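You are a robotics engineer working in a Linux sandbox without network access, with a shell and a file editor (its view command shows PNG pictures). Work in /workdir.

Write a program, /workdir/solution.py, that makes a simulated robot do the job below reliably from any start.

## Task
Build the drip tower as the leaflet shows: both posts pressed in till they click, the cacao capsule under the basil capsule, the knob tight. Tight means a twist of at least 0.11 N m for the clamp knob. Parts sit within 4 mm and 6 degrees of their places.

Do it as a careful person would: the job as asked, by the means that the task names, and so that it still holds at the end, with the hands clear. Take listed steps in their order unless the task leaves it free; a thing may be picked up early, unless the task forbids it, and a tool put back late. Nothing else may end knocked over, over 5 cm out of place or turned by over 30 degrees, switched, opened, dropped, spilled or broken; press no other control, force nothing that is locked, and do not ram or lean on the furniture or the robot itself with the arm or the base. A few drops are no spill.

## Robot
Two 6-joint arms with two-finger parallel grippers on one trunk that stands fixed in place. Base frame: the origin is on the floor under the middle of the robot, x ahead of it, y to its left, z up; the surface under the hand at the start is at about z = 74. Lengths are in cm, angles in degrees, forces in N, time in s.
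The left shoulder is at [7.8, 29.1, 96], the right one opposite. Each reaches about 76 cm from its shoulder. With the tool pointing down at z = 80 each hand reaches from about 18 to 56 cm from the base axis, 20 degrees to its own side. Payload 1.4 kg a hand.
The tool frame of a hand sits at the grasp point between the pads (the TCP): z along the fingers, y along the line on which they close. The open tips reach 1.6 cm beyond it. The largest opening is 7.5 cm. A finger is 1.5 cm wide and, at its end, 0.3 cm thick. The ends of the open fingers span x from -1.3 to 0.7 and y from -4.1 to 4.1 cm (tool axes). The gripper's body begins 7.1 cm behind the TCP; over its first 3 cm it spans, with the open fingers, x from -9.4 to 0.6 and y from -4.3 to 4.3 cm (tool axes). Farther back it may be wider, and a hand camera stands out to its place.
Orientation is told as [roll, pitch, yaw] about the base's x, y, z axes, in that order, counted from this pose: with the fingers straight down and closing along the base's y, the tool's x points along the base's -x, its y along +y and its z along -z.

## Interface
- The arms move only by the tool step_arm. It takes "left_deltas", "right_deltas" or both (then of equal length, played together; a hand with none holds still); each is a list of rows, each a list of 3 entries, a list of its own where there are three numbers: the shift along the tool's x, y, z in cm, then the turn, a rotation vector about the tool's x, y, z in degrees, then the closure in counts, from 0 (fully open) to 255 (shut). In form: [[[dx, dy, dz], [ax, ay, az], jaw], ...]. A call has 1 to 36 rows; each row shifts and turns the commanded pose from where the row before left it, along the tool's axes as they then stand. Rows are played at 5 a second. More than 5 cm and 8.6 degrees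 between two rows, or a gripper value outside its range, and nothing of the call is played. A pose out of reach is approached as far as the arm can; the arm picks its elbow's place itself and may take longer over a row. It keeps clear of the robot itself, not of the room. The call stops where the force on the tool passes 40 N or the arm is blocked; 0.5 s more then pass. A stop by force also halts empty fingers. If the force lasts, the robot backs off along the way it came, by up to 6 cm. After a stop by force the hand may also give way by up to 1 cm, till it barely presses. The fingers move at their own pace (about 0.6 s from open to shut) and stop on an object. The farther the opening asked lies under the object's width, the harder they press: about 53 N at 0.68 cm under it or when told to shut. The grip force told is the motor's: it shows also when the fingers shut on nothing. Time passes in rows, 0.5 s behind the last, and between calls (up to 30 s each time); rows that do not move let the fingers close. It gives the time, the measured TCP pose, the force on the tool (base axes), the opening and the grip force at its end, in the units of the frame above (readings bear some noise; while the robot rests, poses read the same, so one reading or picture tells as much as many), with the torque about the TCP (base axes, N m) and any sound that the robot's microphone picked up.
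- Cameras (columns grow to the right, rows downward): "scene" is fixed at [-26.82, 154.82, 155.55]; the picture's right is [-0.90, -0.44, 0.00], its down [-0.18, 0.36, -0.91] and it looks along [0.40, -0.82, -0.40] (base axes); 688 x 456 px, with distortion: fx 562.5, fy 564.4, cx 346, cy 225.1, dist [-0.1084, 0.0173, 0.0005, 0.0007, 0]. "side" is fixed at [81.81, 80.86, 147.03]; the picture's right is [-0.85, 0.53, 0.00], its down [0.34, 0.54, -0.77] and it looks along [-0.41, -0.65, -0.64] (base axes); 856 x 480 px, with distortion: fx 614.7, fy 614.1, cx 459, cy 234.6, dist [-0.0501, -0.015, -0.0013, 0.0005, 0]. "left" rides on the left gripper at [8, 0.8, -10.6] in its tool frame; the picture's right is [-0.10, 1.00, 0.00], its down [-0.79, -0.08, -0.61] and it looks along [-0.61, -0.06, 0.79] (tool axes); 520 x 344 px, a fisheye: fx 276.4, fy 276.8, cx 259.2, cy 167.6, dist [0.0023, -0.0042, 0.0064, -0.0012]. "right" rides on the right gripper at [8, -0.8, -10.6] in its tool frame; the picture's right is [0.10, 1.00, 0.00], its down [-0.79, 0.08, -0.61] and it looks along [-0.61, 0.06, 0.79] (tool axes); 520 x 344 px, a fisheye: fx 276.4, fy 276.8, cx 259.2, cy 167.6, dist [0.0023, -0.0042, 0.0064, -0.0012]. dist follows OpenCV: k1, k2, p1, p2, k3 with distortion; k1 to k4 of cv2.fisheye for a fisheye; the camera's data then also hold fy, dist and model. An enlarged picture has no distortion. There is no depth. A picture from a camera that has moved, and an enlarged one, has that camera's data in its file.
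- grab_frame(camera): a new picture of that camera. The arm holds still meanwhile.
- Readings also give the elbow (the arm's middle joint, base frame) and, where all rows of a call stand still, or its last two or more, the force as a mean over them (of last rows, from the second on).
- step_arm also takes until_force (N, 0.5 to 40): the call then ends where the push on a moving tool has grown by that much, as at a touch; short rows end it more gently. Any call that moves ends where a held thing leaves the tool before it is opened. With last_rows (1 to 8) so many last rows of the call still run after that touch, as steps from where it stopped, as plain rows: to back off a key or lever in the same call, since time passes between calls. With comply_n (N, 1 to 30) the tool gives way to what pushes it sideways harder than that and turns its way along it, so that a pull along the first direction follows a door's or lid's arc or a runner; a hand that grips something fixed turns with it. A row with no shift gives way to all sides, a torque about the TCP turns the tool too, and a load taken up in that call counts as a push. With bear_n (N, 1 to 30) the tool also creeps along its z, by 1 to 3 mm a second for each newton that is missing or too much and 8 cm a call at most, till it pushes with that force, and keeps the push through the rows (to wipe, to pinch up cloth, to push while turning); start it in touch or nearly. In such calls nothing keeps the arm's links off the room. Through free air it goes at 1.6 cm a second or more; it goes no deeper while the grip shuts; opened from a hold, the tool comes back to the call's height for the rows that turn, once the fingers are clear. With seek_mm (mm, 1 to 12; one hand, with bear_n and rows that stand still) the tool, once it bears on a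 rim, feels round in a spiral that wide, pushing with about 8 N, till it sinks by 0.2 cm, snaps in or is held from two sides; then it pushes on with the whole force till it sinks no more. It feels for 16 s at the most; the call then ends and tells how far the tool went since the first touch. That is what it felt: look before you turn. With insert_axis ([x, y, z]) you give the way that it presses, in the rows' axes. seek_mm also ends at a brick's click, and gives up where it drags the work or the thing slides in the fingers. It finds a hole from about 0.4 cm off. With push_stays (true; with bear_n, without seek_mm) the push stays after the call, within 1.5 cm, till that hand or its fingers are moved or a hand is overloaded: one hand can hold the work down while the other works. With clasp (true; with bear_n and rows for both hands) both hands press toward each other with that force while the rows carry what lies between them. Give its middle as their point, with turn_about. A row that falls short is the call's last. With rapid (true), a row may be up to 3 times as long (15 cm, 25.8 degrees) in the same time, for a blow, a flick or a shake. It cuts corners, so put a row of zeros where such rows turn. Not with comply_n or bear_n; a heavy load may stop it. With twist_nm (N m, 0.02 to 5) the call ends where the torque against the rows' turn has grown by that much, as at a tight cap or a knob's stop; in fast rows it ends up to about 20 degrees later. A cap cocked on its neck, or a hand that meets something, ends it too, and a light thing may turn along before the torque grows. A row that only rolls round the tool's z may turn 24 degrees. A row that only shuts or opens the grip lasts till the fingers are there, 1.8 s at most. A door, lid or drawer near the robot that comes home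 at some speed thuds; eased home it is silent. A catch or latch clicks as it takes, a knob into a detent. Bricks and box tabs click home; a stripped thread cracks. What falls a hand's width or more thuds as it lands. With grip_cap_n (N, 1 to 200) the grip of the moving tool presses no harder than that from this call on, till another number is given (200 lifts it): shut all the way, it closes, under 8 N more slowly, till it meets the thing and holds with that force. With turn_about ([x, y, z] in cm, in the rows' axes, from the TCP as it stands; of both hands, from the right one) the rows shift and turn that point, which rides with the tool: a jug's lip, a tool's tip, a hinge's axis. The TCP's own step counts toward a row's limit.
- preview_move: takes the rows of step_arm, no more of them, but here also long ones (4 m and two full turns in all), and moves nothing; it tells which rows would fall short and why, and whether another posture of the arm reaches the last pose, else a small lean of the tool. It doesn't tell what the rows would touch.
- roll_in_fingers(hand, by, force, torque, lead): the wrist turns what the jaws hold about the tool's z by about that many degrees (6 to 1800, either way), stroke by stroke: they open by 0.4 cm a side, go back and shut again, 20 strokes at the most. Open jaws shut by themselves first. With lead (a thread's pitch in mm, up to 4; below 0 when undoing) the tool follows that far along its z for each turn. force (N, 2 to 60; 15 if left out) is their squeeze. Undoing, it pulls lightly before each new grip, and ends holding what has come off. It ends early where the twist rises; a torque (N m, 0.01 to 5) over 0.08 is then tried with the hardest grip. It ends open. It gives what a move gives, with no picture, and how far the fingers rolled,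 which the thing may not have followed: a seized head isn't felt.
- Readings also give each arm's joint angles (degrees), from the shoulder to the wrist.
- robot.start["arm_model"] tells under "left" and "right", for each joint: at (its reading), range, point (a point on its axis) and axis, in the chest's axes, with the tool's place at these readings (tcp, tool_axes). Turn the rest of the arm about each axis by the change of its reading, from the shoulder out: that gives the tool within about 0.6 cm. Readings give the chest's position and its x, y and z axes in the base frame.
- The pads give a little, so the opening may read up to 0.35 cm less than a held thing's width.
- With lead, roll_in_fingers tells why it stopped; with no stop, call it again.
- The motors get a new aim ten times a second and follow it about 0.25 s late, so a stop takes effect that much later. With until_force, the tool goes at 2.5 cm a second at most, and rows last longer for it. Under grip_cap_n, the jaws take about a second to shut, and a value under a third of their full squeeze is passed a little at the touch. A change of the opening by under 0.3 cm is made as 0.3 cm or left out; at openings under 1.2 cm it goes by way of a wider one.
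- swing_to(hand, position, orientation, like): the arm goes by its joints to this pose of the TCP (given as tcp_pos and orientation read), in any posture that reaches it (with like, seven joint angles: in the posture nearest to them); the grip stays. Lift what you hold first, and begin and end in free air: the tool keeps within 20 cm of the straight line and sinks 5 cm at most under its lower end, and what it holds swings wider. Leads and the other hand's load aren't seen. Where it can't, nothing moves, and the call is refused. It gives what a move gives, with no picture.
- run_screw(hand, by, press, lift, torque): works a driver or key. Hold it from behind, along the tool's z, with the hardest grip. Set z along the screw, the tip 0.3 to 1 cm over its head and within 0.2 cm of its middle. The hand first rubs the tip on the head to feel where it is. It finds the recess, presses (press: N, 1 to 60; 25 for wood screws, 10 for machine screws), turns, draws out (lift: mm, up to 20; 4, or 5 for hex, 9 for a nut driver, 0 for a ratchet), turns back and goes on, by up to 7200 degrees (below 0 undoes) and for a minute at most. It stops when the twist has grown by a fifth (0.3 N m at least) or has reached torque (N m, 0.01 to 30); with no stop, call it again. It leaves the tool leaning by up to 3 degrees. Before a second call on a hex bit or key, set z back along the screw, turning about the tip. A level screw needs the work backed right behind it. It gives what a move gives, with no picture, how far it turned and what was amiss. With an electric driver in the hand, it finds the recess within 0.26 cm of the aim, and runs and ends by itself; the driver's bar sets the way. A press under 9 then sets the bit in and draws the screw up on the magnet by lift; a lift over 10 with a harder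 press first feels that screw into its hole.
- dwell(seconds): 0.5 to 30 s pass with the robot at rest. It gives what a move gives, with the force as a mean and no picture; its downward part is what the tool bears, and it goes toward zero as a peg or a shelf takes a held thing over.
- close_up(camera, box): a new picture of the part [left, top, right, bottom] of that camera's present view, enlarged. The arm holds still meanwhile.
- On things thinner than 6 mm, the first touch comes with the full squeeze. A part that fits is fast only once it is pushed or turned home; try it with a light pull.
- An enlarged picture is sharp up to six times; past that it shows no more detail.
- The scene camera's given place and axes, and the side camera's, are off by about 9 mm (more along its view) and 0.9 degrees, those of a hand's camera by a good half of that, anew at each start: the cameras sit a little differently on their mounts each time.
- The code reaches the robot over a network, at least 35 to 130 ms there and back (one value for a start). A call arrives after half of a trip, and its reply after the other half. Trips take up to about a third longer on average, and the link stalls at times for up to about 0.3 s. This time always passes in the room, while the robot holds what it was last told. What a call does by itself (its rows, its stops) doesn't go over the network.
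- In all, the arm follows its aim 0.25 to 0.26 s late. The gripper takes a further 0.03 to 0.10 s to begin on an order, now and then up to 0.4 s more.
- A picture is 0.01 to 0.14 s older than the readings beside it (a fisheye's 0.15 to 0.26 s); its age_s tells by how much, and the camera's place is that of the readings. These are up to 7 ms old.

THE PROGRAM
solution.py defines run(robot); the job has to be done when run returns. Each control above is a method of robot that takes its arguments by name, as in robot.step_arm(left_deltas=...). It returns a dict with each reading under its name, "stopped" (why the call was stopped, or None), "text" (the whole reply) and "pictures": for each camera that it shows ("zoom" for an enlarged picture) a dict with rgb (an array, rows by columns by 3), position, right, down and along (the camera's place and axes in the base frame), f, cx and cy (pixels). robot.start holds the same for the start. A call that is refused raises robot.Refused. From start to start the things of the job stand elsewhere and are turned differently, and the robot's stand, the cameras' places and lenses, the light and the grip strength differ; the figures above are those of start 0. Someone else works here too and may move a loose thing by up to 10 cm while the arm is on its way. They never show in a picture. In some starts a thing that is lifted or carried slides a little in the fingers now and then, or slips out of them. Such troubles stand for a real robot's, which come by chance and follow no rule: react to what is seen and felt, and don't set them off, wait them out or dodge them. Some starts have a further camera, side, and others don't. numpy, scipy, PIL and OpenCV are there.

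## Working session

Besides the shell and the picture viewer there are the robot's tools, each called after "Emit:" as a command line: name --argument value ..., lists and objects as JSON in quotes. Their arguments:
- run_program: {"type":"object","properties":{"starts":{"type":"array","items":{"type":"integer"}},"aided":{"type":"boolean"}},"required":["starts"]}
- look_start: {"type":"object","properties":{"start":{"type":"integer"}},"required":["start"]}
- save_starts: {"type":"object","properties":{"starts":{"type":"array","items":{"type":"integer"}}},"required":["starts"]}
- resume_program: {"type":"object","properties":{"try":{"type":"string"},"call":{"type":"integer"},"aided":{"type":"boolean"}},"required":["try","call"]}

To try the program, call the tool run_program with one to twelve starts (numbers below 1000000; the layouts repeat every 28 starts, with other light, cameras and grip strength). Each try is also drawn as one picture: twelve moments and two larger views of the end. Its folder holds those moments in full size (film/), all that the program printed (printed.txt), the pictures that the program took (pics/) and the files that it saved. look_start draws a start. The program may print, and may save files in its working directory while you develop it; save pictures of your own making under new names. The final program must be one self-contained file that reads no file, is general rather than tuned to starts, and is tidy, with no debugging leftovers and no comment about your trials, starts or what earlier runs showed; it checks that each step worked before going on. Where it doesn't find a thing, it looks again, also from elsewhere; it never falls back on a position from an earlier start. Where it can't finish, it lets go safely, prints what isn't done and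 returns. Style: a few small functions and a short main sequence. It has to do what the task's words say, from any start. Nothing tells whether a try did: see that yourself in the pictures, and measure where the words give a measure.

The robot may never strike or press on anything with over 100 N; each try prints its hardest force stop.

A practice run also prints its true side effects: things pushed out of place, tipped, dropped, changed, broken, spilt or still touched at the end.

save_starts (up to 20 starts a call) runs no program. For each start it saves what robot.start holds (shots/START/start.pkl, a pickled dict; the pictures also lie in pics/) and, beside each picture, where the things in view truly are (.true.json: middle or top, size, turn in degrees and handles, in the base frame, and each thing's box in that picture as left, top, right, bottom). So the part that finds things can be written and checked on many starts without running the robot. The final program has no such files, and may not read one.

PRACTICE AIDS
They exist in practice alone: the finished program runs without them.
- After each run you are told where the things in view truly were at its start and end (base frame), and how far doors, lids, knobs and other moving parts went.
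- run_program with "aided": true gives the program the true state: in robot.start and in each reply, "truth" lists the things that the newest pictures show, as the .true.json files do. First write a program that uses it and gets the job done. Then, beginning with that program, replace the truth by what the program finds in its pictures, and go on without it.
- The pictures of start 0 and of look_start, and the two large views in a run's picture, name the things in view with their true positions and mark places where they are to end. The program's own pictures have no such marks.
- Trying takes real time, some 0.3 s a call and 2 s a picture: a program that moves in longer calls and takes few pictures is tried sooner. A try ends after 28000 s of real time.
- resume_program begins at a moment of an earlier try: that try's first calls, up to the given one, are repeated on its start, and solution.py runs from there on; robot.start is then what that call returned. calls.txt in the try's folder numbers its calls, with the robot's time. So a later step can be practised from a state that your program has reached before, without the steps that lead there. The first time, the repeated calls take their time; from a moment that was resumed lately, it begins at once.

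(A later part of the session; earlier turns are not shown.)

```bash
cd /workdir; cat src/l_base.py src/l_pull.py
```

```text
# ---------------------------------------------------------------- drawing the base into the reach of both arms

BASE_GOAL = np.array([39, -4, 180])
BASE_METRIC = np.array([1, 1, 9 * DEG])  # weighs x, y and yaw as friction does
BASE_WALL = 2.8                          # between the recess and a long side
BASE_HOLDS = np.array([shift(RECESS_X, y, 2.4 + .3 * np.sin(tilt * DEG)) @ pointing(azimuth, tilt) @ shift(-.4, 0, -1.45)
                       for y in (4.4, -4.4) for azimuth in (0, 180) for tilt in range(0, 41, 5)])


def flat_pose(place):
    return shift(place[..., 0], place[..., 1], TABLE) @ turn(Z, place[..., 2])


def flat_place(thing):
    return np.r_[thing.pose[:2, 3], heading(thing.pose) % 360]


def base_gaps(places, thing):
    """How near the base comes to the thing at each of its places (x, y, yaw)."""
    points = apply(thing.pose, thing.shape.skin)
    local = apply(inv(flat_pose(places)), points[points[:, Z] < TABLE + 8][::2])
    return norm((np.abs(local[..., :2]) - [10, 5.8]).clip(0), axis=-1).min(-1)


def plan_drag(scene):
    """A way for the base (rows of x, y, yaw) that passes the racks, and the loose things that are in that way."""
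    base, random = scene[BASE], np.random.default_rng(0)
    start = flat_place(base)
    offsets = random.uniform(-1, 1, (1500, 3)) * [2.5, 4, 12]
    goals = BASE_GOAL + offsets
    vias = start + (goals - start) * random.uniform(-.2, 1.2, (1500, 3)).clip(0, 1) + random.normal(0, 1, (1500, 3)) * [3, 5, 0]
    vias[:, 0] = vias[:, 0].clip(34, max(start[0], 45))
    ways = np.concatenate([np.linspace(start, vias, 10, False), np.linspace(vias, goals, 10)]).swapaxes(0, 1)
    costs = norm(np.diff(ways, axis=1) * [1, 1, .2], axis=2).sum(1) / 25 + norm(offsets / [2.5, 4, 12], axis=1) / 2
    blocks = {}
    for thing in scene.known([base]):
        gaps = base_gaps(ways, thing)
        need = np.minimum(np.linspace(gaps[0, 0] - .3, gaps[0, 0] + 6, 20), np.r_[[2] * 19, 3])
        blocks[thing] = (gaps < need).any(1)
        costs += blocks[thing] * (100 if thing not in scene.loose() else 2 if thing.name == RESERVOIR else 1)
    best = costs.argmin()
    if costs[best] > 100:
        raise Trouble('there is no free way for the base')
    return ways[best], [thing for thing in blocks if blocks[thing][best]]


def fine(way):
    """The way in steps of at most 1 cm."""
    along = np.r_[0, norm(np.diff(way, axis=0) * BASE_METRIC, axis=1).cumsum()]
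    return np.array([np.interp(np.linspace(0, along[-1], int(along[-1]) + 2), along, c) for c in way.T]).T


def plan_stroke(scene, way):
    """The arm, and its pose in the base's frame, that can follow most of the way; and for how many steps."""
    plans, tools = [], flat_pose(way)[:, None] @ BASE_HOLDS
    for arm in scene.arms:
        q = arm.joints_for(np.concatenate([tools[:1] @ shift(z=-5), tools]))
        usable = np.minimum.accumulate(joint_room(q) > 10)
        usable[usable] = clearance(arm.balls(q[usable], 4.5), scene.furniture([scene[BASE]])) > 1
        counts = np.minimum.accumulate(usable).sum(0) - 1
        worth = np.minimum(counts, 25) / (1 + ((170 - lean(BASE_HOLDS)) / 25) ** 2 + 10 / joint_room(q[1]).clip(1))
        worth *= counts >= min(4, len(way))
        plans.append((worth.max(), arm, BASE_HOLDS[worth.argmax()], counts[worth.argmax()]))
    worth, *plan = max(plans, key=lambda plan: plan[0])
    return plan if worth > 0 else None


def draw_along(arm, base, way):
    """Draws the held base along the way, a centimetre at a time, with no more force than it takes."""
    force = 6
    for _ in range(len(way) + 12):
        place = flat_place(base)
        move = way[min(norm((way - place) * BASE_METRIC, axis=1).argmin() + 3, len(way) - 1)] - place
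        length = norm(move * BASE_METRIC)
        if length < 1 or force > 26 or abs(arm.width - BASE_WALL) > .6:
            return
        x, y, torque = force * move / length * BASE_METRIC ** 2 / [1, 1, DEG]
        load = arm.load(base.middle, (x, y, 0), (0, 0, torque)) + arm.load(arm.pose[:3, 3], (0, 0, -3 - .15 * force))
        arm.push(flat_pose(place + move / length) @ inv(base.T), load)
        force += np.clip(2.5 - 2.5 * norm((flat_place(base) - place) * BASE_METRIC), -2, 2)


def drag(arm, base, hold, way):
    """Pinches the base by the wall of its recess and draws it along the way."""
    arm.other.park()
    arm.opening = opening_for(BASE_WALL)
    arm.travel(base.pose @ hold @ shift(z=-5))
    sight(arm, base, spread(.15, 0, 0, 1))
    arm.aim(shift(z=1.2) @ base.pose @ hold)
    arm.push(shift(z=-.2) @ base.pose @ hold, arm.load(arm.pose[:3, 3], (0, 0, -4)), .3)
    arm.grip(60)
    base.put(base.pose, spread(.1, 0, 0, 1), like=base, holder=arm)
    with suppress(Trouble):
        draw_along(arm, base, way)
    arm.relax()
    base.put(flat_pose(flat_place(base)), spread(.7, 0, 0, 5))
    let_go(arm, BASE_WALL)
    sight(arm, base, spread(.3, 0, 0, 2))


def base_is_near(scene):
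    return (np.abs(flat_place(scene[BASE]) - BASE_GOAL) < [4, 6, 17]).all()


def bring_base_nearer(scene):
    """One move toward having the base in place: a thing out of its way, or a stroke."""
    way, blockers = plan_drag(scene)
    if blockers:
        swept = [(SHAPES[BASE], T) for T in flat_pose(way[::-2])]
        return set_aside(scene, min(blockers, key=lambda thing: thing.middle[X]), swept)
    way = fine(way)
    if plan := plan_stroke(scene, way):
        arm, hold, count = plan
        drag(arm, scene[BASE], hold, way[:count])
    else:
        pull_nearer(scene, scene[BASE], [])


# ---------------------------------------------------------------- pulling a flat thing nearer with the shut fingertips

TIP_CORNERS = corners(1.4, .56, 1.47)
HOLLOWS = {BASE: (RECESS_X, 2.4, 1.5), SMALL_ARM: (ARM_REACH, .3, 1), LARGE_ARM: (ARM_REACH, .3, 1.2)}  # x, z and play


def fingertip(T):
    """The lowest point of the shut fingertips."""
    points = apply(T, TIP_CORNERS)
    weights = np.exp(-(points[..., Z:] - points[..., Z:].min(-2, keepdims=True)) / .05)
    return (points * weights).sum(-2) / weights.sum(-2)


def touches():
    """Tool poses, also rolled ones, with the shut fingertips resting on the origin."""
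    azimuths, tilts, rolls = (a.ravel() for a in np.mgrid[-90:91:10, 10:71:5, -100:101:25])
    tools = pointing(azimuths, tilts) @ turn(Z, rolls)
    return shift(*-fingertip(tools).T) @ tools


def catches(thing, direction):
    """Where the fingertips can catch the thing: each point, the way from there to the touch, and the longest stroke."""
    if thing.name in HOLLOWS and lean(thing.pose) < 10:
        x, z, play = HOLLOWS[thing.name]
        return [(apply(thing.pose, np.array([x, 0, z])) + play * direction, 0, 6)]
    skin = apply(thing.pose, thing.shape.skin)
    edge = np.r_[thing.middle[:2], TABLE + .6] - ((thing.middle - skin) @ direction).max() * direction
    hole = np.r_[thing.middle[:2], skin[:, Z].max()] - .3 * direction
    return [(edge - gap * direction, gap, 6) for gap in (1, 2.3)] + [(hole, 0, 2)]


def plan_pull(scene, thing, move):
    """How the fingertips can make most of the move: its worth, the arm, the tool's pose and the stroke."""
    direction, plans = move / norm(move), []
    for arm, (point, gap, longest) in itertools.product(scene.arms, catches(thing, direction)):
        starts = shift(*point) @ touches()
        tools = shift(*np.outer(direction, np.arange(round(min(norm(move), longest)) + 1)))[:, None] @ starts
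        q = arm.joints_for(np.concatenate([tools[:1] @ shift(z=-5), shift(z=1.2) @ tools[:1], tools]))
        usable = np.minimum.accumulate(joint_room(q) > 3)
        if gap and usable[2].any():
            usable[2, usable[2]] = clearance(arm.balls(q[2, usable[2]], 0), [(thing.shape, thing.pose)], False) > .1
        if usable[4].any():
            balls = arm.balls(q[usable], 0)
            over_table = (balls[..., Z] - balls[..., 3] - TABLE - .8 * (balls[..., 3] > 0)).min(-1)
            usable[usable] = (clearance(balls, scene.furniture([thing]), False) > .8) & (over_table > 0)
            lengths = np.minimum.accumulate(usable).sum(0) - 3
            worth = lengths * (lengths > 1) / (1 + ((180 - lean(starts)) / 50) ** 2 + 4 / joint_room(q[2]).clip(1))
            plans.append((worth.max(), arm, starts[worth.argmax()], (lengths[worth.argmax()] + gap) * direction))
    return max(plans, key=lambda plan: plan[0], default=[0])


def pull(thing, arm, T, move):
    """Lays the fingertips into or behind the thing and draws them by move, with no more force than it takes."""
    offset, direction, force, gone = T[:3, 3] - thing.middle, move / norm(move), 0, 0
    arm.other.park()
    arm.opening = 0
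    arm.travel(T @ shift(z=-5))
    sight(arm, thing, spread(.15, .02, .3, 1))
    T = pose(T[:3, :3], thing.middle + offset)
    start, press = fingertip(T), 3 * (fingertip(T)[Z] > TABLE + .9)
    arm.aim(shift(z=1.2) @ T)
    arm.push(T, arm.load(start, (0, 0, -press)), .3)
    for _ in range(24):
        load = arm.load(fingertip(arm.pose), force * direction - [0, 0, press + .3 * force])
        steady = arm.push(shift(*min(gone + 1, norm(move)) * direction) @ T, load, 1.5)
        before, made = gone, fingertip(arm.pose) - start
        gone = max(made @ direction, gone)
        force = max(force + np.clip(2.5 - 3 * (gone - before), -2, 2), 0)
        if gone > norm(move) - .5 or force > 32 or abs(made[Z]) > (.9 if steady else 2):
            break
    arm.relax()
    arm.slide(shift(z=2) @ arm.pose)
    arm.opening = FULL_OPENING
    arm.slide(arm.pose @ shift(z=-5))
    thing.T = shift(*.7 * gone * direction) @ thing.T
    sight(arm, thing, spread(.3 + gone / 6, 0, 0, 2 + gone))


def pull_nearer(scene, thing, grips):
    """Slides a flat thing toward where it can be taken."""
    obstacles, options = scene.furniture([thing]), []
    for azimuth in np.radians(range(90, 271, 15)):
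        moves = np.outer(np.arange(13), [np.cos(azimuth), np.sin(azimuth), 0])
        poses = shift(*moves.T) @ thing.pose
        gaps = clearance(carry(poses, as_balls(thing.shape.skin)), obstacles, False)
        for length in range(3, np.minimum.accumulate(gaps >= min(gaps[0], 1.2)).sum(), 3):
            ways = ways_to_take(scene, thing, grips, obstacles, poses[length])
            distance = min(norm((poses[length] - arm.root.T)[:2, 3]) for arm in scene.arms)
            options.append((min([12] + [way.cost for way in ways]) + length / 6 + distance / 4, moves[length]))
    for _, move in sorted(options, key=lambda option: option[0]):
        worth, *plan = plan_pull(scene, thing, move)
        if worth > 0:
            return pull(thing, *plan)
    raise Trouble(f'the {thing.name} is out of reach')
```

```bash
cd /workdir; cat src/b_shapes.py src/c_parts.py src/d_world.py
```

```text
# ---------------------------------------------------------------- shapes

def corners(width, depth, z, x=0.0):
    return np.array([[x + i * width / 2, j * depth / 2, z] for i, j in ((1, 1), (-1, 1), (-1, -1), (1, -1))])


def ring(radius, z, x=0.0, count=20):
    a = np.arange(count) * 2 * np.pi / count
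    return np.c_[x + radius * np.cos(a), radius * np.sin(a), np.full(count, z)]


class Solid:
    """The convex hull of some cross-sections, perhaps with an upright bore at x."""

    def __init__(self, sections, bore=0.0, x=0.0):
        self.sections, self.vertices, self.bore, self.x = np.array(sections), np.vstack(sections), bore, x
        planes = ConvexHull(self.vertices).equations
        self.planes = planes[np.unique(planes.round(3), axis=0, return_index=True)[1]]
        self.middle = (self.vertices.min(0) + self.vertices.max(0)) / 2
        self.radius = norm(self.vertices - self.middle, axis=1).max()

    def distance(self, points):
        outside = (points @ self.planes[:, :3].T + self.planes[:, 3]).max(1)
        return np.maximum(outside, self.bore - np.hypot(points[:, X] - self.x, points[:, Y])) if self.bore else outside

    def hides(self, points, eye, grow):
        """Which lines of sight from the points to the eye pass through the solid, grown by a margin."""
        rays, hidden = eye - points, np.zeros(len(points), bool)
        nearest = np.clip(((self.middle - points) * rays).sum(1) / (rays * rays).sum(1), 0, 1)
        close = norm(points + nearest[:, None] * rays - self.middle, axis=1) < self.radius + abs(grow)
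        if close.any():
            points, rays = points[close], rays[close]
            slope = rays @ self.planes[:, :3].T + 1e-12
            t = (grow - self.planes[:, 3] - points @ self.planes[:, :3].T) / slope
            ends = np.where(slope < 0, t, 0).max(1).clip(0), np.where(slope > 0, t, 1).min(1).clip(None, 1)
            off_axis = np.max([norm((points + t[:, None] * rays)[:, :2] - [self.x, 0], axis=1) for t in ends], 0)
            hidden[close] = (ends[0] < ends[1]) & (off_axis > (self.bore - grow if self.bore else -1))
        return hidden


class Shape:
    """A thing's sharp edges (points with directions), round walls and solids, in its own frame.

    symmetry tells in how many turns about its z it looks the same; 24 stands for a round thing.
    faint scales the contrast that is asked of its edges; they look sharp at up to detail pixels per cm.
    """

    def __init__(self, symmetry=24, faint=1.0, detail=55):
        self.points, self.directions, self.faces = np.zeros((0, 3)), np.zeros((0, 3)), np.zeros((0, 2, 3))
        self.walls, self.solids, self.symmetry, self.faint, self.detail = [], [], symmetry, faint, detail

    def edge(self, points, directions, faces=0):
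        """An edge that is given the normals of its two faces shows only where it is part of the silhouette."""
        self.points = np.vstack([self.points, points])
        self.directions = np.vstack([self.directions, np.broadcast_to(directions, points.shape)])
        self.faces = np.vstack([self.faces, np.broadcast_to(faces, (len(points), 2, 3))])
        return self

    def line(self, a, b, count=8):
        a, b = np.array(a, float), np.array(b, float)
        return self.edge(a + np.outer(np.linspace(.12, .88, count), b - a), (b - a) / norm(b - a))

    def circle(self, radius, z, x=0.0, slopes=()):
        count = 4 * int(3 + 2.3 * radius)
        faces = np.stack([ring(np.sin(a), -np.cos(a), 0, count) for a in slopes], 1) if len(slopes) else 0
        return self.edge(ring(radius, z, x, count), np.cross([0, 0, 1], ring(1, 0, 0, count)), faces)

    def rectangle(self, width, depth, z, x=0.0, count=8):
        c = corners(width, depth, z, x)
        for i in range(4):
            self.line(c[i], c[i - 1], count)
        return self

    def solid(self, *sections, **options):
        self.solids.append(Solid(sections, **options))
        return self

    def block(self, width, depth, low, high, x=0.0, count=8, ends=(1, 1), uprights=None, bore=0.0, at=0.0):
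        foot, top = corners(width, depth, low, x), corners(width, depth, high, x)
        for a, b in zip(foot, top):
            self.line(a, b, uprights or max(3, count // 2))
        for z in np.compress(ends, (low, high)):
            self.rectangle(width, depth, z, x, count)
        return self.solid(foot, top, bore=bore, x=at)

    def lathe(self, *profile, sharp=(), joined=(), x=0.0, bore=0.0, pitch=.4):
        """A round convex body; profile lists its rims (radius, z) upward. Sharp ones show as lines, joined ones never."""
        slopes = np.r_[0, np.arctan2(*np.diff(profile, axis=0).T[::-1]), np.pi]
        for i, (radius, z) in enumerate(profile):
            if i not in joined:
                self.circle(radius, z, x, () if i in sharp else slopes[i:i + 2])
        self.walls += [(x, a, b, round((b[1] - a[1]) / pitch)) for a, b in zip(profile, profile[1:]) if b[1] - a[1] > pitch]
        return self.solid(*[ring(radius, z, x) for radius, z in profile], x=x, bore=bore)

    def outline(self, eye):
        """The edges and the walls' silhouettes as seen from the eye."""
        shows = np.einsum('nij,nj->ni', self.faces, eye - self.points).prod(1) <= 0
        view = Shape().edge(self.points[shows], self.directions[shows])
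        for x, (r0, z0), (r1, z1), count in self.walls:
            k = (r0 + (r1 - r0) * (eye[Z] - z0) / (z1 - z0)) / np.hypot(eye[X] - x, eye[Y])
            for side in (1, -1) if abs(k) < 1 else ():
                a = np.arctan2(eye[Y], eye[X] - x) + side * np.arccos(k)
                view.line(*[(x + r * np.cos(a), r * np.sin(a), z) for r, z in ((r0, z0), (r1, z1))], count)
        return view.points, view.directions

    @cached_property
    def skin(self):
        """Points spread over the solids, for clearance checks."""
        layers = []
        for solid in self.solids:
            sections = solid.sections[:, ::1 + solid.sections.shape[1] // 20]
            for foot, top in zip(sections, sections[1:]):
                layers += list(np.linspace(foot, top, 2 + int(norm(top[0] - foot[0]) / 2)))
        return np.unique(np.vstack(layers), axis=0)

    @cached_property
    def bounds(self):
        """The middle of a ball that holds the shape, and its radius."""
        middle = (self.skin.min(0) + self.skin.max(0)) / 2
        return middle, norm(self.skin - middle, axis=1).max()


# ---------------------------------------------------------------- the gripper, in the tool's frame

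FINGER_OUTLINE = np.array([[-5, .21, -3.67], [-.73, -.01, 1.29], [.67, -.01, 1.47], [.72, .27, 1.46],
                           [.66, .78, -1.17], [.66, 2.38, -4.97]])
FINGER_SECTIONS = (1.5, -.65, .28), (-1.2, -2.9, .8), (-3.7, -5.4, 1.9), (-5, -9.4, 2.4), (-6.4, -9.4, 2.1)
PAD = shift(.05, 0, 1.1)


def camera_mount(side):
    """The hand camera's pose in the tool's frame, as drawn."""
    axes = [[-.0975 * side, -.787, -.6093], [.9952, -.077 * side, -.06 * side], [0, -.6122, .7907]]
    return pose(Rotation.from_matrix(axes).as_matrix(), (7.95, .775 * side, -10.585))


def finger_sections(width, side):
    """Cross-sections of one finger from tip to root (height, back edge and thickness in FINGER_SECTIONS)."""
    return np.array([[[x, side * (width / 2 + y), z] for x in (.7, back) for y in (0, thick)]
                     for z, back, thick in FINGER_SECTIONS])


@lru_cache(256)
def gripper_shape(width):
    shape = Shape()
    for side in (1, -1):
        outline = (FINGER_OUTLINE + [0, width / 2, 0]) * [1, side, 1]
        for a, b, count in zip(outline, outline[1:], (12, 4, 2, 7, 10)):
            shape.line(a, b, count)
        sections = finger_sections(width, side)
        shape.solid(*sections[:2]).solid(*sections[1::2]).solid(*sections[3:])
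    shape.solid(corners(10.2, 9.4, -5.9, -4.4), corners(10.2, 9.4, -9, -4.4))
    return shape.solid(ring(3.2, -9, -4.4), ring(4.5, -26, -4.4))


def gripper_balls(width):
    """Balls (middle and radius) that stand for the hand in clearance checks."""
    points = []
    for side in (1, -1):
        sections = finger_sections(width, side)
        points += [np.linspace(a, b, n, endpoint=False) for a, b, n in zip(sections, sections[1:], (4, 2, 1, 1))]
        points += [(sections[1:, :2] + sections[1:, 2:]) / 2]
    points = np.vstack([p.reshape(-1, 3) for p in points])
    body = [(x, y, -7.6, 2.1) for x in (-.9, -4.4, -7.9) for y in (-3, 0, 3)]
    wrist = [(-4.4, 0, -11.5, 3.6), (-4.4, 0, -16.6, 4.4)]
    camera = [(.5, 0, -12.3, 1.4), (3, 0, -12.3, 1.4), (5.5, 0, -12.3, 1.6), (8.3, 0, -11.8, 2.5)]
    return np.vstack([np.c_[points, np.zeros(len(points))], body, wrist, camera])


# ---------------------------------------------------------------- the parts; z counts from a part's foot

BASE, FLASK, FUNNEL, GLASS, FILTER = 'tower base', 'small flask', 'drip funnel', 'infusion glass', 'stem filter'
CACAO, BASIL, SPREADER, KNOB = 'cacao capsule', 'basil capsule', 'drip spreader', 'clamp knob'
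LONG_POST, SHORT_POST, SMALL_ARM, LARGE_ARM = 'long post', 'short post', 'small ring arm', 'large ring arm'
RESERVOIR, LID, NEEDLE = 'rum reservoir', 'reservoir lid', 'valve needle'
FUNNEL_RACK, POST_RACK = 'funnel rack', 'post rack'
CAPSULES = CACAO, BASIL

RECESS_X, SOCKET_X, ARM_REACH = 3.5, -5, 8.5


def ring_arm(outer, inner):
    """The origin lies under the middle of the collar, and x points to the ring."""
    shape = Shape(1, detail=33).block(3.2, 3.2, 0, 1.59, count=5, bore=1.1).rectangle(1.96, 1.96, 1.55, count=4)
    shape.lathe((outer, 0), (outer, .98), sharp=(0, 1), x=ARM_REACH, bore=inner)
    shape.circle(inner, 0, ARM_REACH).circle(inner + .03, .93, ARM_REACH)
    for y, z in itertools.product((-.9, .9), (0, .98)):
        shape.line((1.6, y, z), (ARM_REACH - outer, y, z))
    return shape.solid(corners(3.6, 1.8, 0, 3.3), corners(3.6, 1.8, .98, 3.3))


def beaker(radius, height, level):
    """A glass with a nozzle underneath, and a flange from that level up."""
    shape = Shape(faint=.5).lathe((.2, 0), (.5, .65), (.5, .9), joined=[2])
    shape.lathe((radius - .28, .9), (radius, 1.18), (radius, height), sharp=[2], bore=radius - .3)
    shape.lathe((radius + .39, level), (radius + .39, level + .48), bore=radius)
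    return shape.circle(radius + .02, level).circle(radius + .02, level + .48)


def cover(radius, plug, hole):
    shape = Shape(faint=.7, detail=33).lathe((plug - .17, 0), (plug, .25), (plug, .6), joined=[2])
    return shape.lathe((radius, .6), (radius, 1.5), (radius - .1, 1.6), sharp=[1]).circle(hole, 1.6)


def post(peg, foot, shoulder_at, top):
    shape = Shape(4).block(2.8, 2.8, foot, shoulder_at, count=5, uprights=12)
    return shape.block(1.9, 1.9, shoulder_at, top, count=4).block(peg, peg, 0, foot, count=3, ends=(1, 0))


def capsule():
    return Shape(faint=.7).lathe((2.04, 0), (2.18, .14), (2.18, 2.17), sharp=[2]).circle(.39, 2.17)


SHAPES = {
    BASE: Shape(1).block(20, 11.6, 0, 3, count=20, uprights=4, ends=(0, 1), bore=3.1, at=RECESS_X)
                  .rectangle(20, 11.6, 2.4, count=20).circle(3, 2.87, RECESS_X).circle(3.13, 3, RECESS_X)
                  .rectangle(1.44, 1.44, 2.98, SOCKET_X, 4),
    FLASK: Shape(faint=.4).lathe((2.72, 0), (2.89, .19), (2.89, 3.62), (1.6, 5.4), joined=[3])
                          .lathe((1.6, 5.4), (1.6, 6.5), sharp=[1], joined=[0]).circle(1.33, 6.5),
    FUNNEL: Shape(faint=.7).lathe((1.05, 0), (1.2, .28), (1.2, .9), joined=[2]).lathe((1.79, .9), (1.79, 1.2), joined=[1])
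                           .lathe((1.79, 1.2), (2.5, 2.1), (2.5, 3.1), sharp=[2], joined=[0]),
    GLASS: beaker(2.6, 6.9, 3.4),
    RESERVOIR: beaker(2.9, 7.4, 3.2),
    FILTER: Shape().lathe((2.04, 0), (2.2, .16), (2.2, .36), (2.06, .5))
                   .lathe((.295, .5), (.295, 6.95), (.13, 7.25), joined=(0, 1)),
    CACAO: capsule(),
    BASIL: capsule(),
    SPREADER: cover(2.64, 2.25, .55),
    LID: cover(2.9, 2.55, .35),
    KNOB: Shape(detail=33).lathe((1.39, 0), (1.39, 1.3), joined=[1])
                          .lathe((1.45, 1.3), (1.56, 1.4), (1.56, 2.45), (1.43, 2.59), sharp=[3], joined=(0, 1)),
    NEEDLE: Shape().lathe((.06, 0), (.24, .6), (.24, 6.4), joined=(1, 2))
                   .lathe((.78, 6.4), (.875, 6.5), (.875, 7.9), (.78, 8)),
    LONG_POST: post(1.39, 2.06, 13.57, 15.19).rectangle(1.22, 1.22, 15.17, count=4),
    SHORT_POST: post(1.11, 1.99, 10.35, 11.77).lathe((.35, 11.77), (.35, 13.07), joined=[0]),
    SMALL_ARM: ring_arm(3.48, 2.73),
    LARGE_ARM: ring_arm(3.79, 3.03),
    FUNNEL_RACK: Shape(1).block(26.04, 8.4, 0, 4.45, -10.02, 16, ends=(0, 1), uprights=5)
                        .circle(2.73, 4.45, -9.02).circle(3.02, 4.45, -18.81),
    POST_RACK: Shape(1).block(19, 5.58, 0, 4.47, count=16, ends=(0, 1), uprights=5),
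}
RACKED = {FUNNEL_RACK: {FUNNEL: shift(z=3.6)},
          POST_RACK: {LONG_POST: shift(-6.5, 0, 2.45), SHORT_POST: shift(z=2.45), NEEDLE: shift(6.55, 0, .5)}}


# ---------------------------------------------------------------- the estimate of arms and things

class Belief:
    """A Kalman filter over six-vectors: small errors of poses, and joint offsets."""

    def __init__(self):
        self.guesses, self.cov = [], np.zeros((0, 0))

    def add(self, guess, sigma):
        guess.at = slice(len(self.cov), len(self.cov) + 6)
        self.guesses.append(guess)
        self.cov = np.pad(self.cov, (0, 6))
        self.loosen(guess, sigma)
        return guess

    def loosen(self, guess, sigma):
        self.cov[guess.at, guess.at] += np.diag(np.square(sigma))

    def shake(self, things, T, sigma):
        """The things may have moved together, by sigma in level axes at the origin of T."""
        J = np.zeros((len(self.cov), 6))
        for thing in things:
            J[thing.at] = adjoint(inv(thing.pose) @ shift(*T[:3, 3])) * sigma
        self.cov += J @ J.T

    def renew(self, guess, J):
        """From now on the error of guess is J times the errors held so far."""
        rows = J @ self.cov
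        self.cov[guess.at], self.cov[:, guess.at] = rows, rows.T
        self.cov[guess.at, guess.at] = rows @ J.T

    def slopes(self, *terms):
        """The 6 x n matrix that holds each (guess, 6 x 6 block) of terms in that guess's columns."""
        J = np.zeros((6, len(self.cov)))
        for guess, block in terms:
            J[:, guess.at] += block
        return J

    @contextmanager
    def trial(self):
        """Whatever is taken to be so within the block is forgotten after it."""
        cov, states = self.cov.copy(), [dict(vars(guess)) for guess in self.guesses]
        try:
            yield
        finally:
            self.cov = cov
            for guess, state in zip(self.guesses, states):
                vars(guess).update(state)

    def update(self, residual, noise):
        """residual() gives the measured less the expected twist, and its slopes. Surprises count for less."""
        total = np.zeros(len(self.cov))
        error, J = residual()
        noise = noise * max(1, error @ np.linalg.solve(J @ self.cov @ J.T + noise, error) / 15) ** 2
        for _ in range(4):
            error, J = residual()
            gain = self.cov @ J.T @ inv(J @ self.cov @ J.T + noise)
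            step = gain @ (error + J @ total) - total
            total += step
            for guess in self.guesses:
                guess.nudge(step[guess.at])
            if norm(J @ step) < .02:
                break
        self.cov -= gain @ (J @ self.cov)
        self.cov = (self.cov + self.cov.T) / 2


class Offsets:
    def __init__(self, value):
        self.value = np.array(value, float)

    def nudge(self, step):
        self.value = self.value + step


class Frame:
    def __init__(self, T):
        self.T = T

    def nudge(self, step):
        self.T = self.T @ twist(step)


class ArmModel:
    """Where an arm's tool and camera truly are, given its joint readings q."""
    WOBBLE = spread(.06, .06, .1, .15)

    def __init__(self, belief, side):
        self.belief, self.side, self.q, self.width = belief, side, np.zeros(6), 7.5
        self.root = belief.add(Frame(shoulder(side)), spread(1.2, 1.0, .9, .9))
        self.zero = belief.add(Offsets(np.zeros(6)), [1.2, 1.2, 1.2, 3, 3, 3])
        self.sag = belief.add(Offsets([0, .37, 0, .5, 1.25, 0]), [0, .15, .15, .25, .3, 0])
        self.wobble = belief.add(Frame(np.eye(4)), self.WOBBLE)
        self.mount = belief.add(Frame(camera_mount(side)), spread(.4, .6, .45, .45))

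    def set_joints(self, q):
        """The part of the error that follows no rule fades as the posture changes."""
        keep = np.exp(-np.abs(q - self.q).max() / 12)
        self.q, self.wobble.T = q, twist(keep * between(np.eye(4), self.wobble.T))
        self.belief.renew(self.wobble, self.belief.slopes((self.wobble, keep * np.eye(6))))
        self.belief.loosen(self.wobble, self.WOBBLE * np.sqrt(1 - keep ** 2))

    def frames(self, q):
        true = q + self.zero.value + self.sag.value * gravity_levers(self.side, q)
        return self.root.T @ links(self.side, true)

    def tool_at(self, q):
        return self.frames(q)[..., 6, :, :] @ self.wobble.T

    def joints_for(self, T):
        q = solve_joints(self.side, inv(self.root.T) @ T @ inv(self.wobble.T)) - self.zero.value
        return q - self.sag.value * gravity_levers(self.side, q)

    @property
    def pose(self):
        return self.tool_at(self.q)

    @property
    def camera(self):
        return self.pose @ self.mount.T

    def slopes(self):
        points, axes = joint_lines(self.side, self.frames(self.q))
        joints = np.c_[np.cross(points, axes), axes].T * DEG
        return self.belief.slopes((self.root, adjoint(self.root.T)), (self.zero, joints),
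                                  (self.sag, joints * gravity_levers(self.side, self.q)),
                                  (self.wobble, adjoint(self.pose)))

    def camera_slopes(self):
        return self.slopes() + self.belief.slopes((self.mount, adjoint(self.camera)))


class Thing(Frame):
    """A part or a rack. Its pose T counts from the hand that holds it, else from the robot's base."""

    def __init__(self, belief, name, shape):
        super().__init__(np.eye(4))
        self.belief, self.name, self.shape, self.holder, self.known = belief, name, shape, None, False
        self.origin = None  # where it was taken from
        belief.add(self, np.zeros(6))

    @property
    def pose(self):
        return self.holder.pose @ self.T if self.holder else self.T

    @property
    def middle(self):
        return apply(self.pose, self.shape.bounds[0])

    def slopes(self):
        return self.belief.slopes((self, adjoint(self.pose))) + (self.holder.slopes() if self.holder else 0)

    def put(self, T, sigma, like=None, holder=None):
        """Take the thing to be at T, as far off as the thing or arm named by like, and by sigma more."""
        J = (like.slopes() if like else self.belief.slopes()) - (holder.slopes() if holder else 0)
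        self.belief.renew(self, adjoint(inv(T)) @ J)
        self.T, self.holder, self.known = inv(holder.pose) @ T if holder else T, holder, True
        self.shake(sigma)

    def shake(self, sigma):
        self.belief.shake([self], shift(*self.middle), sigma)
```

```bash
cd /workdir; cat src/e_vision.py src/f_scene.py src/i_look.py
```

```text
# ---------------------------------------------------------------- fitting edges to pictures

class Picture:
    def __init__(self, rgb, focal, centre, fisheye=None):
        self.rgb, self.focal, self.centre, self.fisheye = rgb, np.array(focal), np.array(centre), fisheye
        self.size = np.array(rgb.shape[1::-1])

    def pixels(self, points):
        """Where points in the camera's frame show."""
        flat, depth = points[..., :2], points[..., 2:]
        if self.fisheye is None:
            return flat / np.maximum(depth, 1e-3) * self.focal + self.centre
        radius = norm(flat, axis=-1, keepdims=True) + 1e-9
        angle = np.arctan2(radius, depth)
        return flat / radius * angle * np.polyval([*self.fisheye[3::-1], 1], angle ** 2) * self.focal + self.centre

    def shows(self, pixels, border=3):
        return ((pixels > border) & (pixels < self.size - 1 - border)).all(-1)

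    def mask(self, solids, T):
        """An image that is 0 on and near the border and the solids at pose T, and 1 elsewhere."""
        mask = np.ones(self.size[::-1], np.uint8)
        for solid in solids:
            points = apply(T, solid.vertices)
            if points[:, Z].min() > 0:
                cv2.fillConvexPoly(mask, cv2.convexHull(self.pixels(points).clip(-3000, 3000).astype(np.int32)), 0)
        return cv2.erode(mask, np.ones((9, 9), np.uint8), borderValue=0)

    @cached_property
    def half(self):
        return Picture(cv2.pyrDown(self.rgb), self.focal / 2, self.centre / 2, self.fisheye)

    @property
    @lru_cache(20)
    def smooth(self):
        return cv2.GaussianBlur(self.rgb.astype(np.float32), (0, 0), .7)

    @property
    @lru_cache(8)
    def field(self):
        return edge_field(cv2.GaussianBlur(self.smooth, (0, 0), .8))

    def sample(self, pixels):
        pixels = pixels.astype(np.float32)
        return cv2.remap(self.smooth, pixels[..., X], pixels[..., Y], cv2.INTER_LINEAR, borderMode=cv2.BORDER_REPLICATE)

    def crossings(self, pixels, normals, reach, faint):
        """How far along each normal the clearest edges within reach lie, and how clear they are (0 to 1)."""
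        steps = np.arange(-reach - 2, reach + 3)
        across, along = pixels[:, None] + steps[:, None] * normals[:, None], normals[:, None, ::-1] * [1, -1]
        before, middle, after = (self.sample(across + k * along) for k in (-2, 0, 2))
        profile = (before + middle + after) / 3
        slope = norm(profile[:, 2:] - profile[:, :-2], axis=2) / 2
        left, here, right = slope[:, :-2], slope[:, 1:-1], slope[:, 2:]
        contrast = here / (faint * (1.6 + .03 * profile[:, 2:-2].mean(2)) + .25 * norm(after - before, axis=2)[:, 2:-2])
        peak = (here > left) & (here >= right) & (contrast > .5) & self.shows(across[:, 2:-2])
        places = steps[2:-2] + peak * .5 * (left - right) / np.minimum(left - 2 * here + right, -1e-6)
        clear = peak * contrast ** 2 / (1 + contrast ** 2)
        best = np.argsort(-clear, axis=1)[:, :2 + reach // 3]
        return np.take_along_axis(places, best, 1), np.take_along_axis(clear, best, 1)

    def best_shift(self, pixels, normals, reach):
        """The shift of a whole outline, up to reach pixels, at which it meets the most edges."""
        field, size, score = np.pad(self.field, ((reach, reach), (reach, reach), (0, 0))), 2 * reach + 1, 0
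        for (x, y), direction in zip(np.round(pixels).astype(int), doubled(normals)):
            score = score + field[y:y + size, x:x + size] @ direction
        steps = np.arange(-reach, reach + 1)
        score = score * (1 - .15 * (steps ** 2 + steps[:, None] ** 2) / reach ** 2)
        return steps[list(np.unravel_index(score.argmax(), score.shape))][::-1]


def edge_field(image, floor=1.5):
    """Per pixel, the edge's normal with its angle doubled, and a length near 1 where the edge is clear."""
    gx, gy = cv2.Sobel(image, -1, 1, 0, scale=1 / 8), cv2.Sobel(image, -1, 0, 1, scale=1 / 8)
    xx, xy, yy = (np.einsum('ijk,ijk->ij', a, b) for a, b in ((gx, gx), (gx, gy), (gy, gy)))
    return np.dstack([xx - yy, 2 * xy]) / (xx + yy + (floor + .03 * image[..., 1]) ** 2)[..., None]


def doubled(normals):
    return np.c_[normals[:, X] ** 2 - normals[:, Y] ** 2, 2 * normals[:, X] * normals[:, Y]].astype(np.float32)


def project(picture, T, points, directions):
    """Pixels and normals of a shape's edge points at pose T, and how they move along the normal as T twists."""
    moved = picture.pixels(apply(T, points + 1e-3 * np.r_[np.zeros((1, 3)), np.eye(3)][:, None]))
    slopes = np.moveaxis(moved[1:] - moved[0], 0, 1) * 1e3
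    tangents = np.einsum('ni,nij->nj', directions, slopes)
    normals = tangents[:, ::-1] * [-1, 1] / (norm(tangents, axis=1, keepdims=True) + 1e-9)
    push = np.einsum('nij,nj->ni', slopes, normals)
    return moved[0], normals, np.c_[push, np.cross(points, push)]


def hidden(points, eye, screens):
    """Which points the screens, each a shape with its pose and a margin, hide from the eye."""
    out = np.zeros(len(points), bool)
    for shape, T, grow in screens:
        back = inv(T)
        local, local_eye = apply(back, points), apply(back, eye)
        for solid in shape.solids:
            out |= solid.hides(local, local_eye, grow)
    return out


def visible_edges(picture, shape, T, screens):
    """The edge points of a shape that show in the picture. All poses count from the camera."""
    eye = inv(T)[:3, 3]
    points, directions = shape.outline(eye)
    sight = (points - eye) / norm(points - eye, axis=1, keepdims=True)
    keep = picture.shows(picture.pixels(apply(T, points))) & (np.abs((sight * directions).sum(1)) < .97)
    points, directions = points[keep], directions[keep]
    keep = ~hidden(apply(T, points), np.zeros(3), screens)
    return points[keep], directions[keep]


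class Fit:
    """The pose T, from the camera, at which a shape's edges best meet those of a picture.

    It starts from a guess with covariance prior. score (0 to 1) tells how well they meet, and count on how many
    points; info is what the picture alone tells about the pose.
    """
    STARTS = np.random.default_rng(0).normal(size=(64, 6)) * np.linspace(0, 1.6, 64)[:, None]

    def __init__(self, picture, shape, guess, prior, screens, self_hiding=True):
        self.T, self.score, self.count, self.info = guess, 0.0, 0, np.zeros((6, 6))
        self.guess, self.stiffness, self.faint = guess, inv(prior + 1e-10 * np.eye(6)), shape.faint
        while picture.focal[0] > shape.detail * norm(apply(guess, shape.bounds[0])) > 50:
            picture = picture.half
        for stage in range(2):
            own = [(shape, self.T, -.03)] * self_hiding
            self.edges = visible_edges(picture, shape, self.T, screens + own)
            self.count = len(self.edges[0])
            if self.count < 10:
                self.score = 0.0
                return
            if stage:
                self.refine(picture, 3, 64)
                self.refine(picture, 0, 1)
            else:
                self.search(picture, prior)

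    def search(self, picture, prior):
        """Finds the shape roughly, in a picture as coarse as the doubt calls for."""
        pixels, _, J = project(picture, self.T, *self.edges)
        doubt = np.sqrt(np.percentile(((J @ prior) * J).sum(1), 90))
        while doubt > 5 and np.ptp(pixels, axis=0).max() > 70:
            picture, pixels, doubt = picture.half, pixels / 2, doubt / 2
        if doubt > 2:
            pixels, normals, J = project(picture, self.T, *self.edges)
            inside = picture.shows(pixels, 0)
            offsets = normals @ picture.best_shift(pixels[inside], normals[inside], int(min(3 * doubt + 2, 60)))
            self.T = self.T @ twist(np.linalg.solve(J.T @ J + self.stiffness, J.T @ offsets))
            self.refine(picture, 3, 32)

    def refine(self, picture, scatter, starts):
        """Lets the edges settle from several starts, scattered by up to so many pixels, and keeps the best end."""
        pixels, normals, J = project(picture, self.T, *self.edges)
        places, clear = picture.crossings(pixels, normals, 4 + 3 * scatter, self.faint)
        gone = between(self.guess, self.T)
        moves = self.STARTS[:starts] @ np.linalg.cholesky(inv(self.stiffness + J.T @ J / len(J) / (scatter ** 2 + .01))).T
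        for sigma in (2, 2, 1.5, 1.2, 1, 1, 1)[3 * (starts == 1):]:
            shifts = moves @ J.T
            gaps = places - shifts[..., None]
            weights = clear * np.exp(-.5 * (gaps / sigma) ** 2)
            total = weights.sum(2)
            sure, offsets = total / (total + .15), (weights * gaps).sum(2) / (total + 1e-9)
            info = .5 * (J.T * sure[:, None]) @ J
            pull = .55 * (sure * offsets) @ J - (gone + moves) @ self.stiffness
            moves = moves + np.linalg.solve(info + self.stiffness, pull[..., None])[..., 0]
        scores = (sure * np.exp(-.25 * offsets ** 2)).mean(1) / .85
        best = np.argmax(scores - .004 * (((gone + moves) @ self.stiffness) * (gone + moves)).sum(1))
        self.T, self.score, self.info = self.T @ twist(moves[best]), scores[best], info[best]

    def noise(self):
        """The covariance of the measured pose, allowing for small errors in the shape's measures."""
        points = self.edges[0]
        middle = points.mean(0)
        size, sight = norm(points - middle, axis=1).mean(), middle - inv(self.T)[:3, 3]
        floor = np.diag(np.r_[[.012] * 3, [.012 / size] * 3] ** 2)
        floor[:3, :3] += np.outer(sight, sight) * (.015 / size) ** 2
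        lever = adjoint(shift(*middle))
        return inv(self.info + np.diag([1e-3] * 3 + [1e-1] * 3)) + lever @ floor @ lever.T

    def remainder(self):
        """The twist by which the guess has held the fit back."""
        pull = self.stiffness @ between(self.guess, self.T)
        return np.linalg.solve(self.info + np.diag([1e-3] * 3 + [1e-1] * 3), pull)


def as_picture(data):
    fisheye = data['dist'] if data.get('model') == 'fisheye' else None
    return Picture(np.asarray(data['rgb']), (data['f'], data.get('fy', data['f'])), (data['cx'], data['cy']), fisheye)


# ---------------------------------------------------------------- the scene: what is where, and what is in the way

TRUNK = Shape().solid(corners(26, 88, 79, 3.5), corners(26, 88, 86, 3.5)).solid(corners(18, 70, 86, 2), corners(18, 70, 100, 2))
CAMERA_BOOM = Shape().solid(corners(3, 3.6, -10.4, 8.3), corners(3, 3.6, -13.6, 8.3)).solid(
    corners(7, 1.4, -11.6, 3.5), corners(7, 1.4, -13, 3.5))
LIMBS = [Shape().solid(ring(3.8, -3, count=8), ring(3.8, length + 3, count=8)) for length in (UPPER_ARM, FOREARM)]
LIMBS += [Shape().solid(corners(10.5, 6, 2, -2.3), corners(10.5, 6, WRIST_LINK + 3, -2.3))]
FOREARM_BALLS = np.array([[0, 0, z, 4.2] for z in np.linspace(3, FOREARM, 5)])
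MOTOR_BALL = np.array([[-4.9, 0, WRIST_LINK, 4.1]])
SEEN = .55


class View:
    """A picture from one arm's camera, with the postures of both arms at that moment."""

    def __init__(self, arm, picture, arms):
        self.arm, self.picture, self.postures = arm, picture, [(a, a.q, a.width) for a in arms]
        self.q, self.width = arm.q, arm.width

    @property
    def camera(self):
        return self.arm.frames(self.q)[6] @ self.arm.mount.T

    @cached_property
    def free(self):
        """A mask of the pixels that neither the hand nor the picture's border spoils."""
        mask = self.picture.mask(gripper_shape(round(self.width, 1)).solids[:-1], inv(self.arm.mount.T))
        mask[int(self.picture.pixels(np.array([0, .5, 1]))[Y]):] = 0
        return mask

    def __enter__(self):
        self.now = [(arm, arm.q, arm.width) for arm, _, _ in self.postures]
        self.restore(self.postures)

    def __exit__(self, *_):
        self.restore(self.now)

    @staticmethod
    def restore(postures):
        for arm, q, arm.width in postures:
            arm.set_joints(q)


class Scene:
    def __init__(self):
        self.belief, self.arms, self.at_rest = Belief(), [], True
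        self.built, self.tried, self.clicked, self.lost = [], [], False, None
        self.things = {name: Thing(self.belief, name, shape) for name, shape in SHAPES.items()}

    def __getitem__(self, name):
        return self.things[name]

    def note(self, reply, at_rest):
        self.at_rest, self.clicked = at_rest, self.clicked or bool(re.search('heard:.*(snap|click)', reply['text']))
        for arm in self.arms:
            arm.read(reply)

    def forget(self, thing):
        thing.put(thing.pose, np.zeros(6))
        thing.known, self.lost = False, thing

    def known(self, but=()):
        return [thing for thing in self.things.values() if thing.known and thing not in but]

    def loose(self, but=()):
        """The parts that lie on the table by themselves."""
        return [thing for thing in self.known([*but, *self.built]) if not thing.holder and thing.name != BASE
                and thing.name not in RACKED and apply(thing.pose, thing.shape.skin)[:, Z].min() < TABLE + .3]

    @staticmethod
    def arm_shapes(arm):
        frames = arm.frames(arm.q)
        return [(gripper_shape(round(arm.width, 1)), arm.pose), (CAMERA_BOOM, arm.pose), *zip(LIMBS, frames[1:4])]

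    def screens(self, arm, but=()):
        """All that may hide something from the arm's camera, with poses from that camera."""
        back = inv(arm.camera)
        screens = [(thing.shape, back @ thing.pose, .04) for thing in self.known(but)]
        for other in self.arms:
            shapes = self.arm_shapes(other)
            screens += [(shape, back @ T, .12) for shape, T in (shapes[:1] if other is arm else shapes)]
        return screens

    def furniture(self, but=()):
        """The things that no hand holds, and the robot's trunk, as shapes with poses."""
        return [(thing.shape, thing.pose) for thing in self.known(but) if not thing.holder] + [(TRUNK, np.eye(4))]

    def obstacles(self, arm):
        """All that the arm must keep clear of."""
        load = [(thing.shape, thing.pose) for thing in self.known() if thing.holder is arm.other]
        return self.furniture() + self.arm_shapes(arm.other) + load

    def relative(self, arm, thing):
        """The thing's pose from the arm's camera, and the slopes of its error."""
        return inv(arm.camera) @ thing.pose, adjoint(inv(thing.pose)) @ (thing.slopes() - arm.camera_slopes())

    def fit(self, arm, picture, thing, tries=0):
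        """The thing's fit from where it is expected or, if that is poor, the best of more tries from all over its doubt."""
        T, J = self.relative(arm, thing)
        prior = J @ self.belief.cov @ J.T
        screens = self.screens(arm, [thing, self[GLASS]] if thing.name in CAPSULES else [thing])
        fits = [Fit(picture, thing.shape, T, prior, screens)]
        if tries and fits[0].score < .75:
            offsets = 1.3 * arm.random.multivariate_normal(np.zeros(6), prior, tries, check_valid='ignore')
            fits += [Fit(picture, thing.shape, T @ twist(offset), prior / 3, screens) for offset in offsets]
        return max(fits, key=lambda fit: (fit.score + .04 * (fit is fits[0])) * (fit.count > .6 * fits[0].count))

    def absorb(self, arm, thing, fit):
        def residual():
            T, J = self.relative(arm, thing)
            return between(T, fit.T) + fit.remainder(), J
        self.belief.update(residual, fit.noise())

    def watch(self, arm, picture, things, tries=0):
        """Corrects the estimate by those of the things that show where they are expected. Returns their fits."""
        fits = {}
        for thing in things:
            fits[thing] = fit = self.fit(arm, picture, thing, tries)
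            if fit.score > SEEN:
                self.absorb(arm, thing, fit)
        return fits

    def watch_fingers(self, arm, picture):
        """Corrects the camera's place on the hand by the fingers' outline."""
        def relative():
            return inv(arm.mount.T), self.belief.slopes((arm.mount, -adjoint(arm.mount.T)))

        def residual():
            T, J = relative()
            return between(T, fit.T) + fit.remainder(), J
        T, J = relative()
        fit = Fit(picture, gripper_shape(arm.width), T, J @ self.belief.cov @ J.T, [], self_hiding=False)
        if fit.score > .7:
            self.belief.update(residual, fit.noise() + np.diag(spread(.04, .04, .15, .15) ** 2))
        return fit.score > .7


def clearance(balls, obstacles, table=True):
    """For each row of balls (middle and radius), the least distance to the obstacles; at most 4 cm."""
    points, radii = balls[..., :3].reshape(-1, 3), balls[..., 3].ravel()
    gaps = np.minimum(points[:, Z] - TABLE if table else np.inf, radii + 4)
    for shape, T in obstacles:
        middle, radius = shape.bounds
        near = np.flatnonzero(np.square(points - apply(T, middle)).sum(1) < np.square(radius + gaps))
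        if len(near):
            local = apply(inv(T), points[near])
            gaps[near] = np.min([gaps[near]] + [solid.distance(local) for solid in shape.solids], 0)
    return (gaps - radii).reshape(balls.shape[:-1]).min(-1)


def carry(T, balls):
    """The balls moved to each of the poses T."""
    points = apply(T, balls[:, :3])
    return np.concatenate([points, np.broadcast_to(balls[:, 3:], points.shape[:-1] + (1,))], -1)


def as_balls(points):
    return np.c_[points, np.zeros(len(points))]


# ---------------------------------------------------------------- close looks

class Lost(Trouble):
    """A thing is not where it was seen last."""

    def __init__(self, thing):
        super().__init__(f'the {thing.name} is not where it was')
        self.thing = thing


def zoom(arm, point, radius):
    """A view enlarged to a ball round the point."""
    seen = apply(inv(arm.camera), point)
    centre = arm.lens.pixels(seen)
    half = np.clip(1.15 * radius / norm(seen) * arm.lens.focal[0], 55, 170)
    centre = centre.clip(half + 1, arm.lens.size - half - 1)
    return arm.snap(np.r_[centre - half, centre + half])


def look(arm, point, radius, first=(), tries=0):
    """Corrects the estimate by a close look round the point, beginning with the things in first. Returns the fits."""
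    scene, picture = arm.scene, zoom(arm, point, radius).picture
    near = [thing for thing in scene.known(first) if norm(thing.middle - point) < radius + thing.shape.bounds[1] + 3]
    for _ in range(2):
        fits = scene.watch(arm, picture, first, tries) | scene.watch(arm, picture, near)
        if mean_score(fits.values()) > SEEN:
            break
        scene.belief.loosen(arm.wobble, 4 * arm.WOBBLE)
    return fits


def is_seen(thing, fit):
    return fit.score > max(.64 * USUAL_SCORE.get(thing.name, .95), SEEN)


def viewpoint(arm, point, things, avoid=(), tilt=35, ranges=(9, 13, 19)):
    """A free pose from which the arm sees the things round the point, across the lines of sight in avoid."""
    scene = arm.scene
    azimuths, tilts, distances = (a.ravel() for a in np.meshgrid(np.arange(-150, 151, 10), np.arange(-5, 66, 10), ranges))
    tools = shift(*point) @ pointing(azimuths, tilts) @ shift((distances - 9) / 2, 0, -distances)
    q, eyes = arm.joints_for(tools), apply(tools, arm.mount.T[None, :3, 3])[:, 0]
    sights = (point - eyes) / norm(point - eyes, axis=1, keepdims=True)
    costs = ((tilts - tilt) / 30) ** 2 + distances / 10 + norm((q - arm.q) * TRAVEL, axis=1) / 100
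    costs += sum(3 * (sights @ line / norm(line)) ** 4 for line in avoid)
    usable = np.flatnonzero(joint_room(q) > 6)
    usable = usable[arm.room(q[usable], scene.obstacles(arm)) > 3]
    if not len(usable):
        raise Trouble(f'the {arm.name} arm finds no place to look from')
    usable = usable[np.argsort(costs[usable])[:40]]
    screens = [(shape, T, -.05) for shape, T in scene.obstacles(arm)]
    for thing in things:
        points = apply(thing.pose, thing.shape.points)
        points = points[np.argsort(norm(points - point, axis=1))[:50]]
        costs[usable] += [4 * hidden(points, eye, screens).mean() for eye in eyes[usable]]
    return tools[usable[np.argmin(costs[usable])]]


def nearest_arm(scene, point):
    return min(scene.arms, key=lambda arm: bool(arm.held) * 100 + norm(arm.root.T[:2, 3] - point[:2]))


def views_round(arm, thing, point, radius):
    """Whole and enlarged views of the table round the point where a thing was, from three places."""
    views, sights, arm.opening = [], [], FULL_OPENING
    for _ in range(3):
        arm.travel(viewpoint(arm, point, [thing], sights, tilt=10, ranges=(15, 20, 26)))
        views += [arm.snap(), zoom(arm, point, radius)]
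        sights.append(point - arm.camera[:3, 3])
    return views


def check_neighbours(scene, views):
    """Forgets the loose things that no longer show where the views should show them."""
    for thing in scene.known(scene.built):
        clear = [v for v in best_views(views, thing.shape, thing.pose, 3) if norm(v.camera[:3, 3] - thing.middle) < 40]
        fits = []
        for view in clear:
            with view:
                fits.append(scene.fit(view.arm, view.picture, thing))
        fits = [fit for fit in fits if fit.count > .3 * len(thing.shape.points)]
        if fits and not thing.holder and not any(is_seen(thing, fit) for fit in fits):
            thing.known = False


def search_views(scene, views, region):
    """Looks in a region of the views for all that is missing."""
    check_neighbours(scene, views)
    for rack, places in RACKED.items():
        guesses = [(scene[name], scene[rack].pose @ T) for name, T in places.items() if not scene[name].known]
        accept_best(scene, views, guesses if scene[rack].known else [], .85)
    find(scene, views, [thing for thing in scene.things.values() if not thing.known], region)


def search(scene, thing):
    """Finds a thing again: round its last place first, then all over the table."""
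    point = np.r_[thing.middle[:2], TABLE + 2]
    if point[X] > 15:
        arm = nearest_arm(scene, point)
        arm.other.park()
        with suppress(Trouble):
            search_views(scene, views_round(arm, thing, point, 12), (point[:2] - 15, point[:2] + 15))
    if not thing.known:
        search_views(scene, survey_all(scene, stray=1), WHOLE_TABLE)
    if not thing.known:
        raise Trouble(f'the {thing.name} cannot be found')
```

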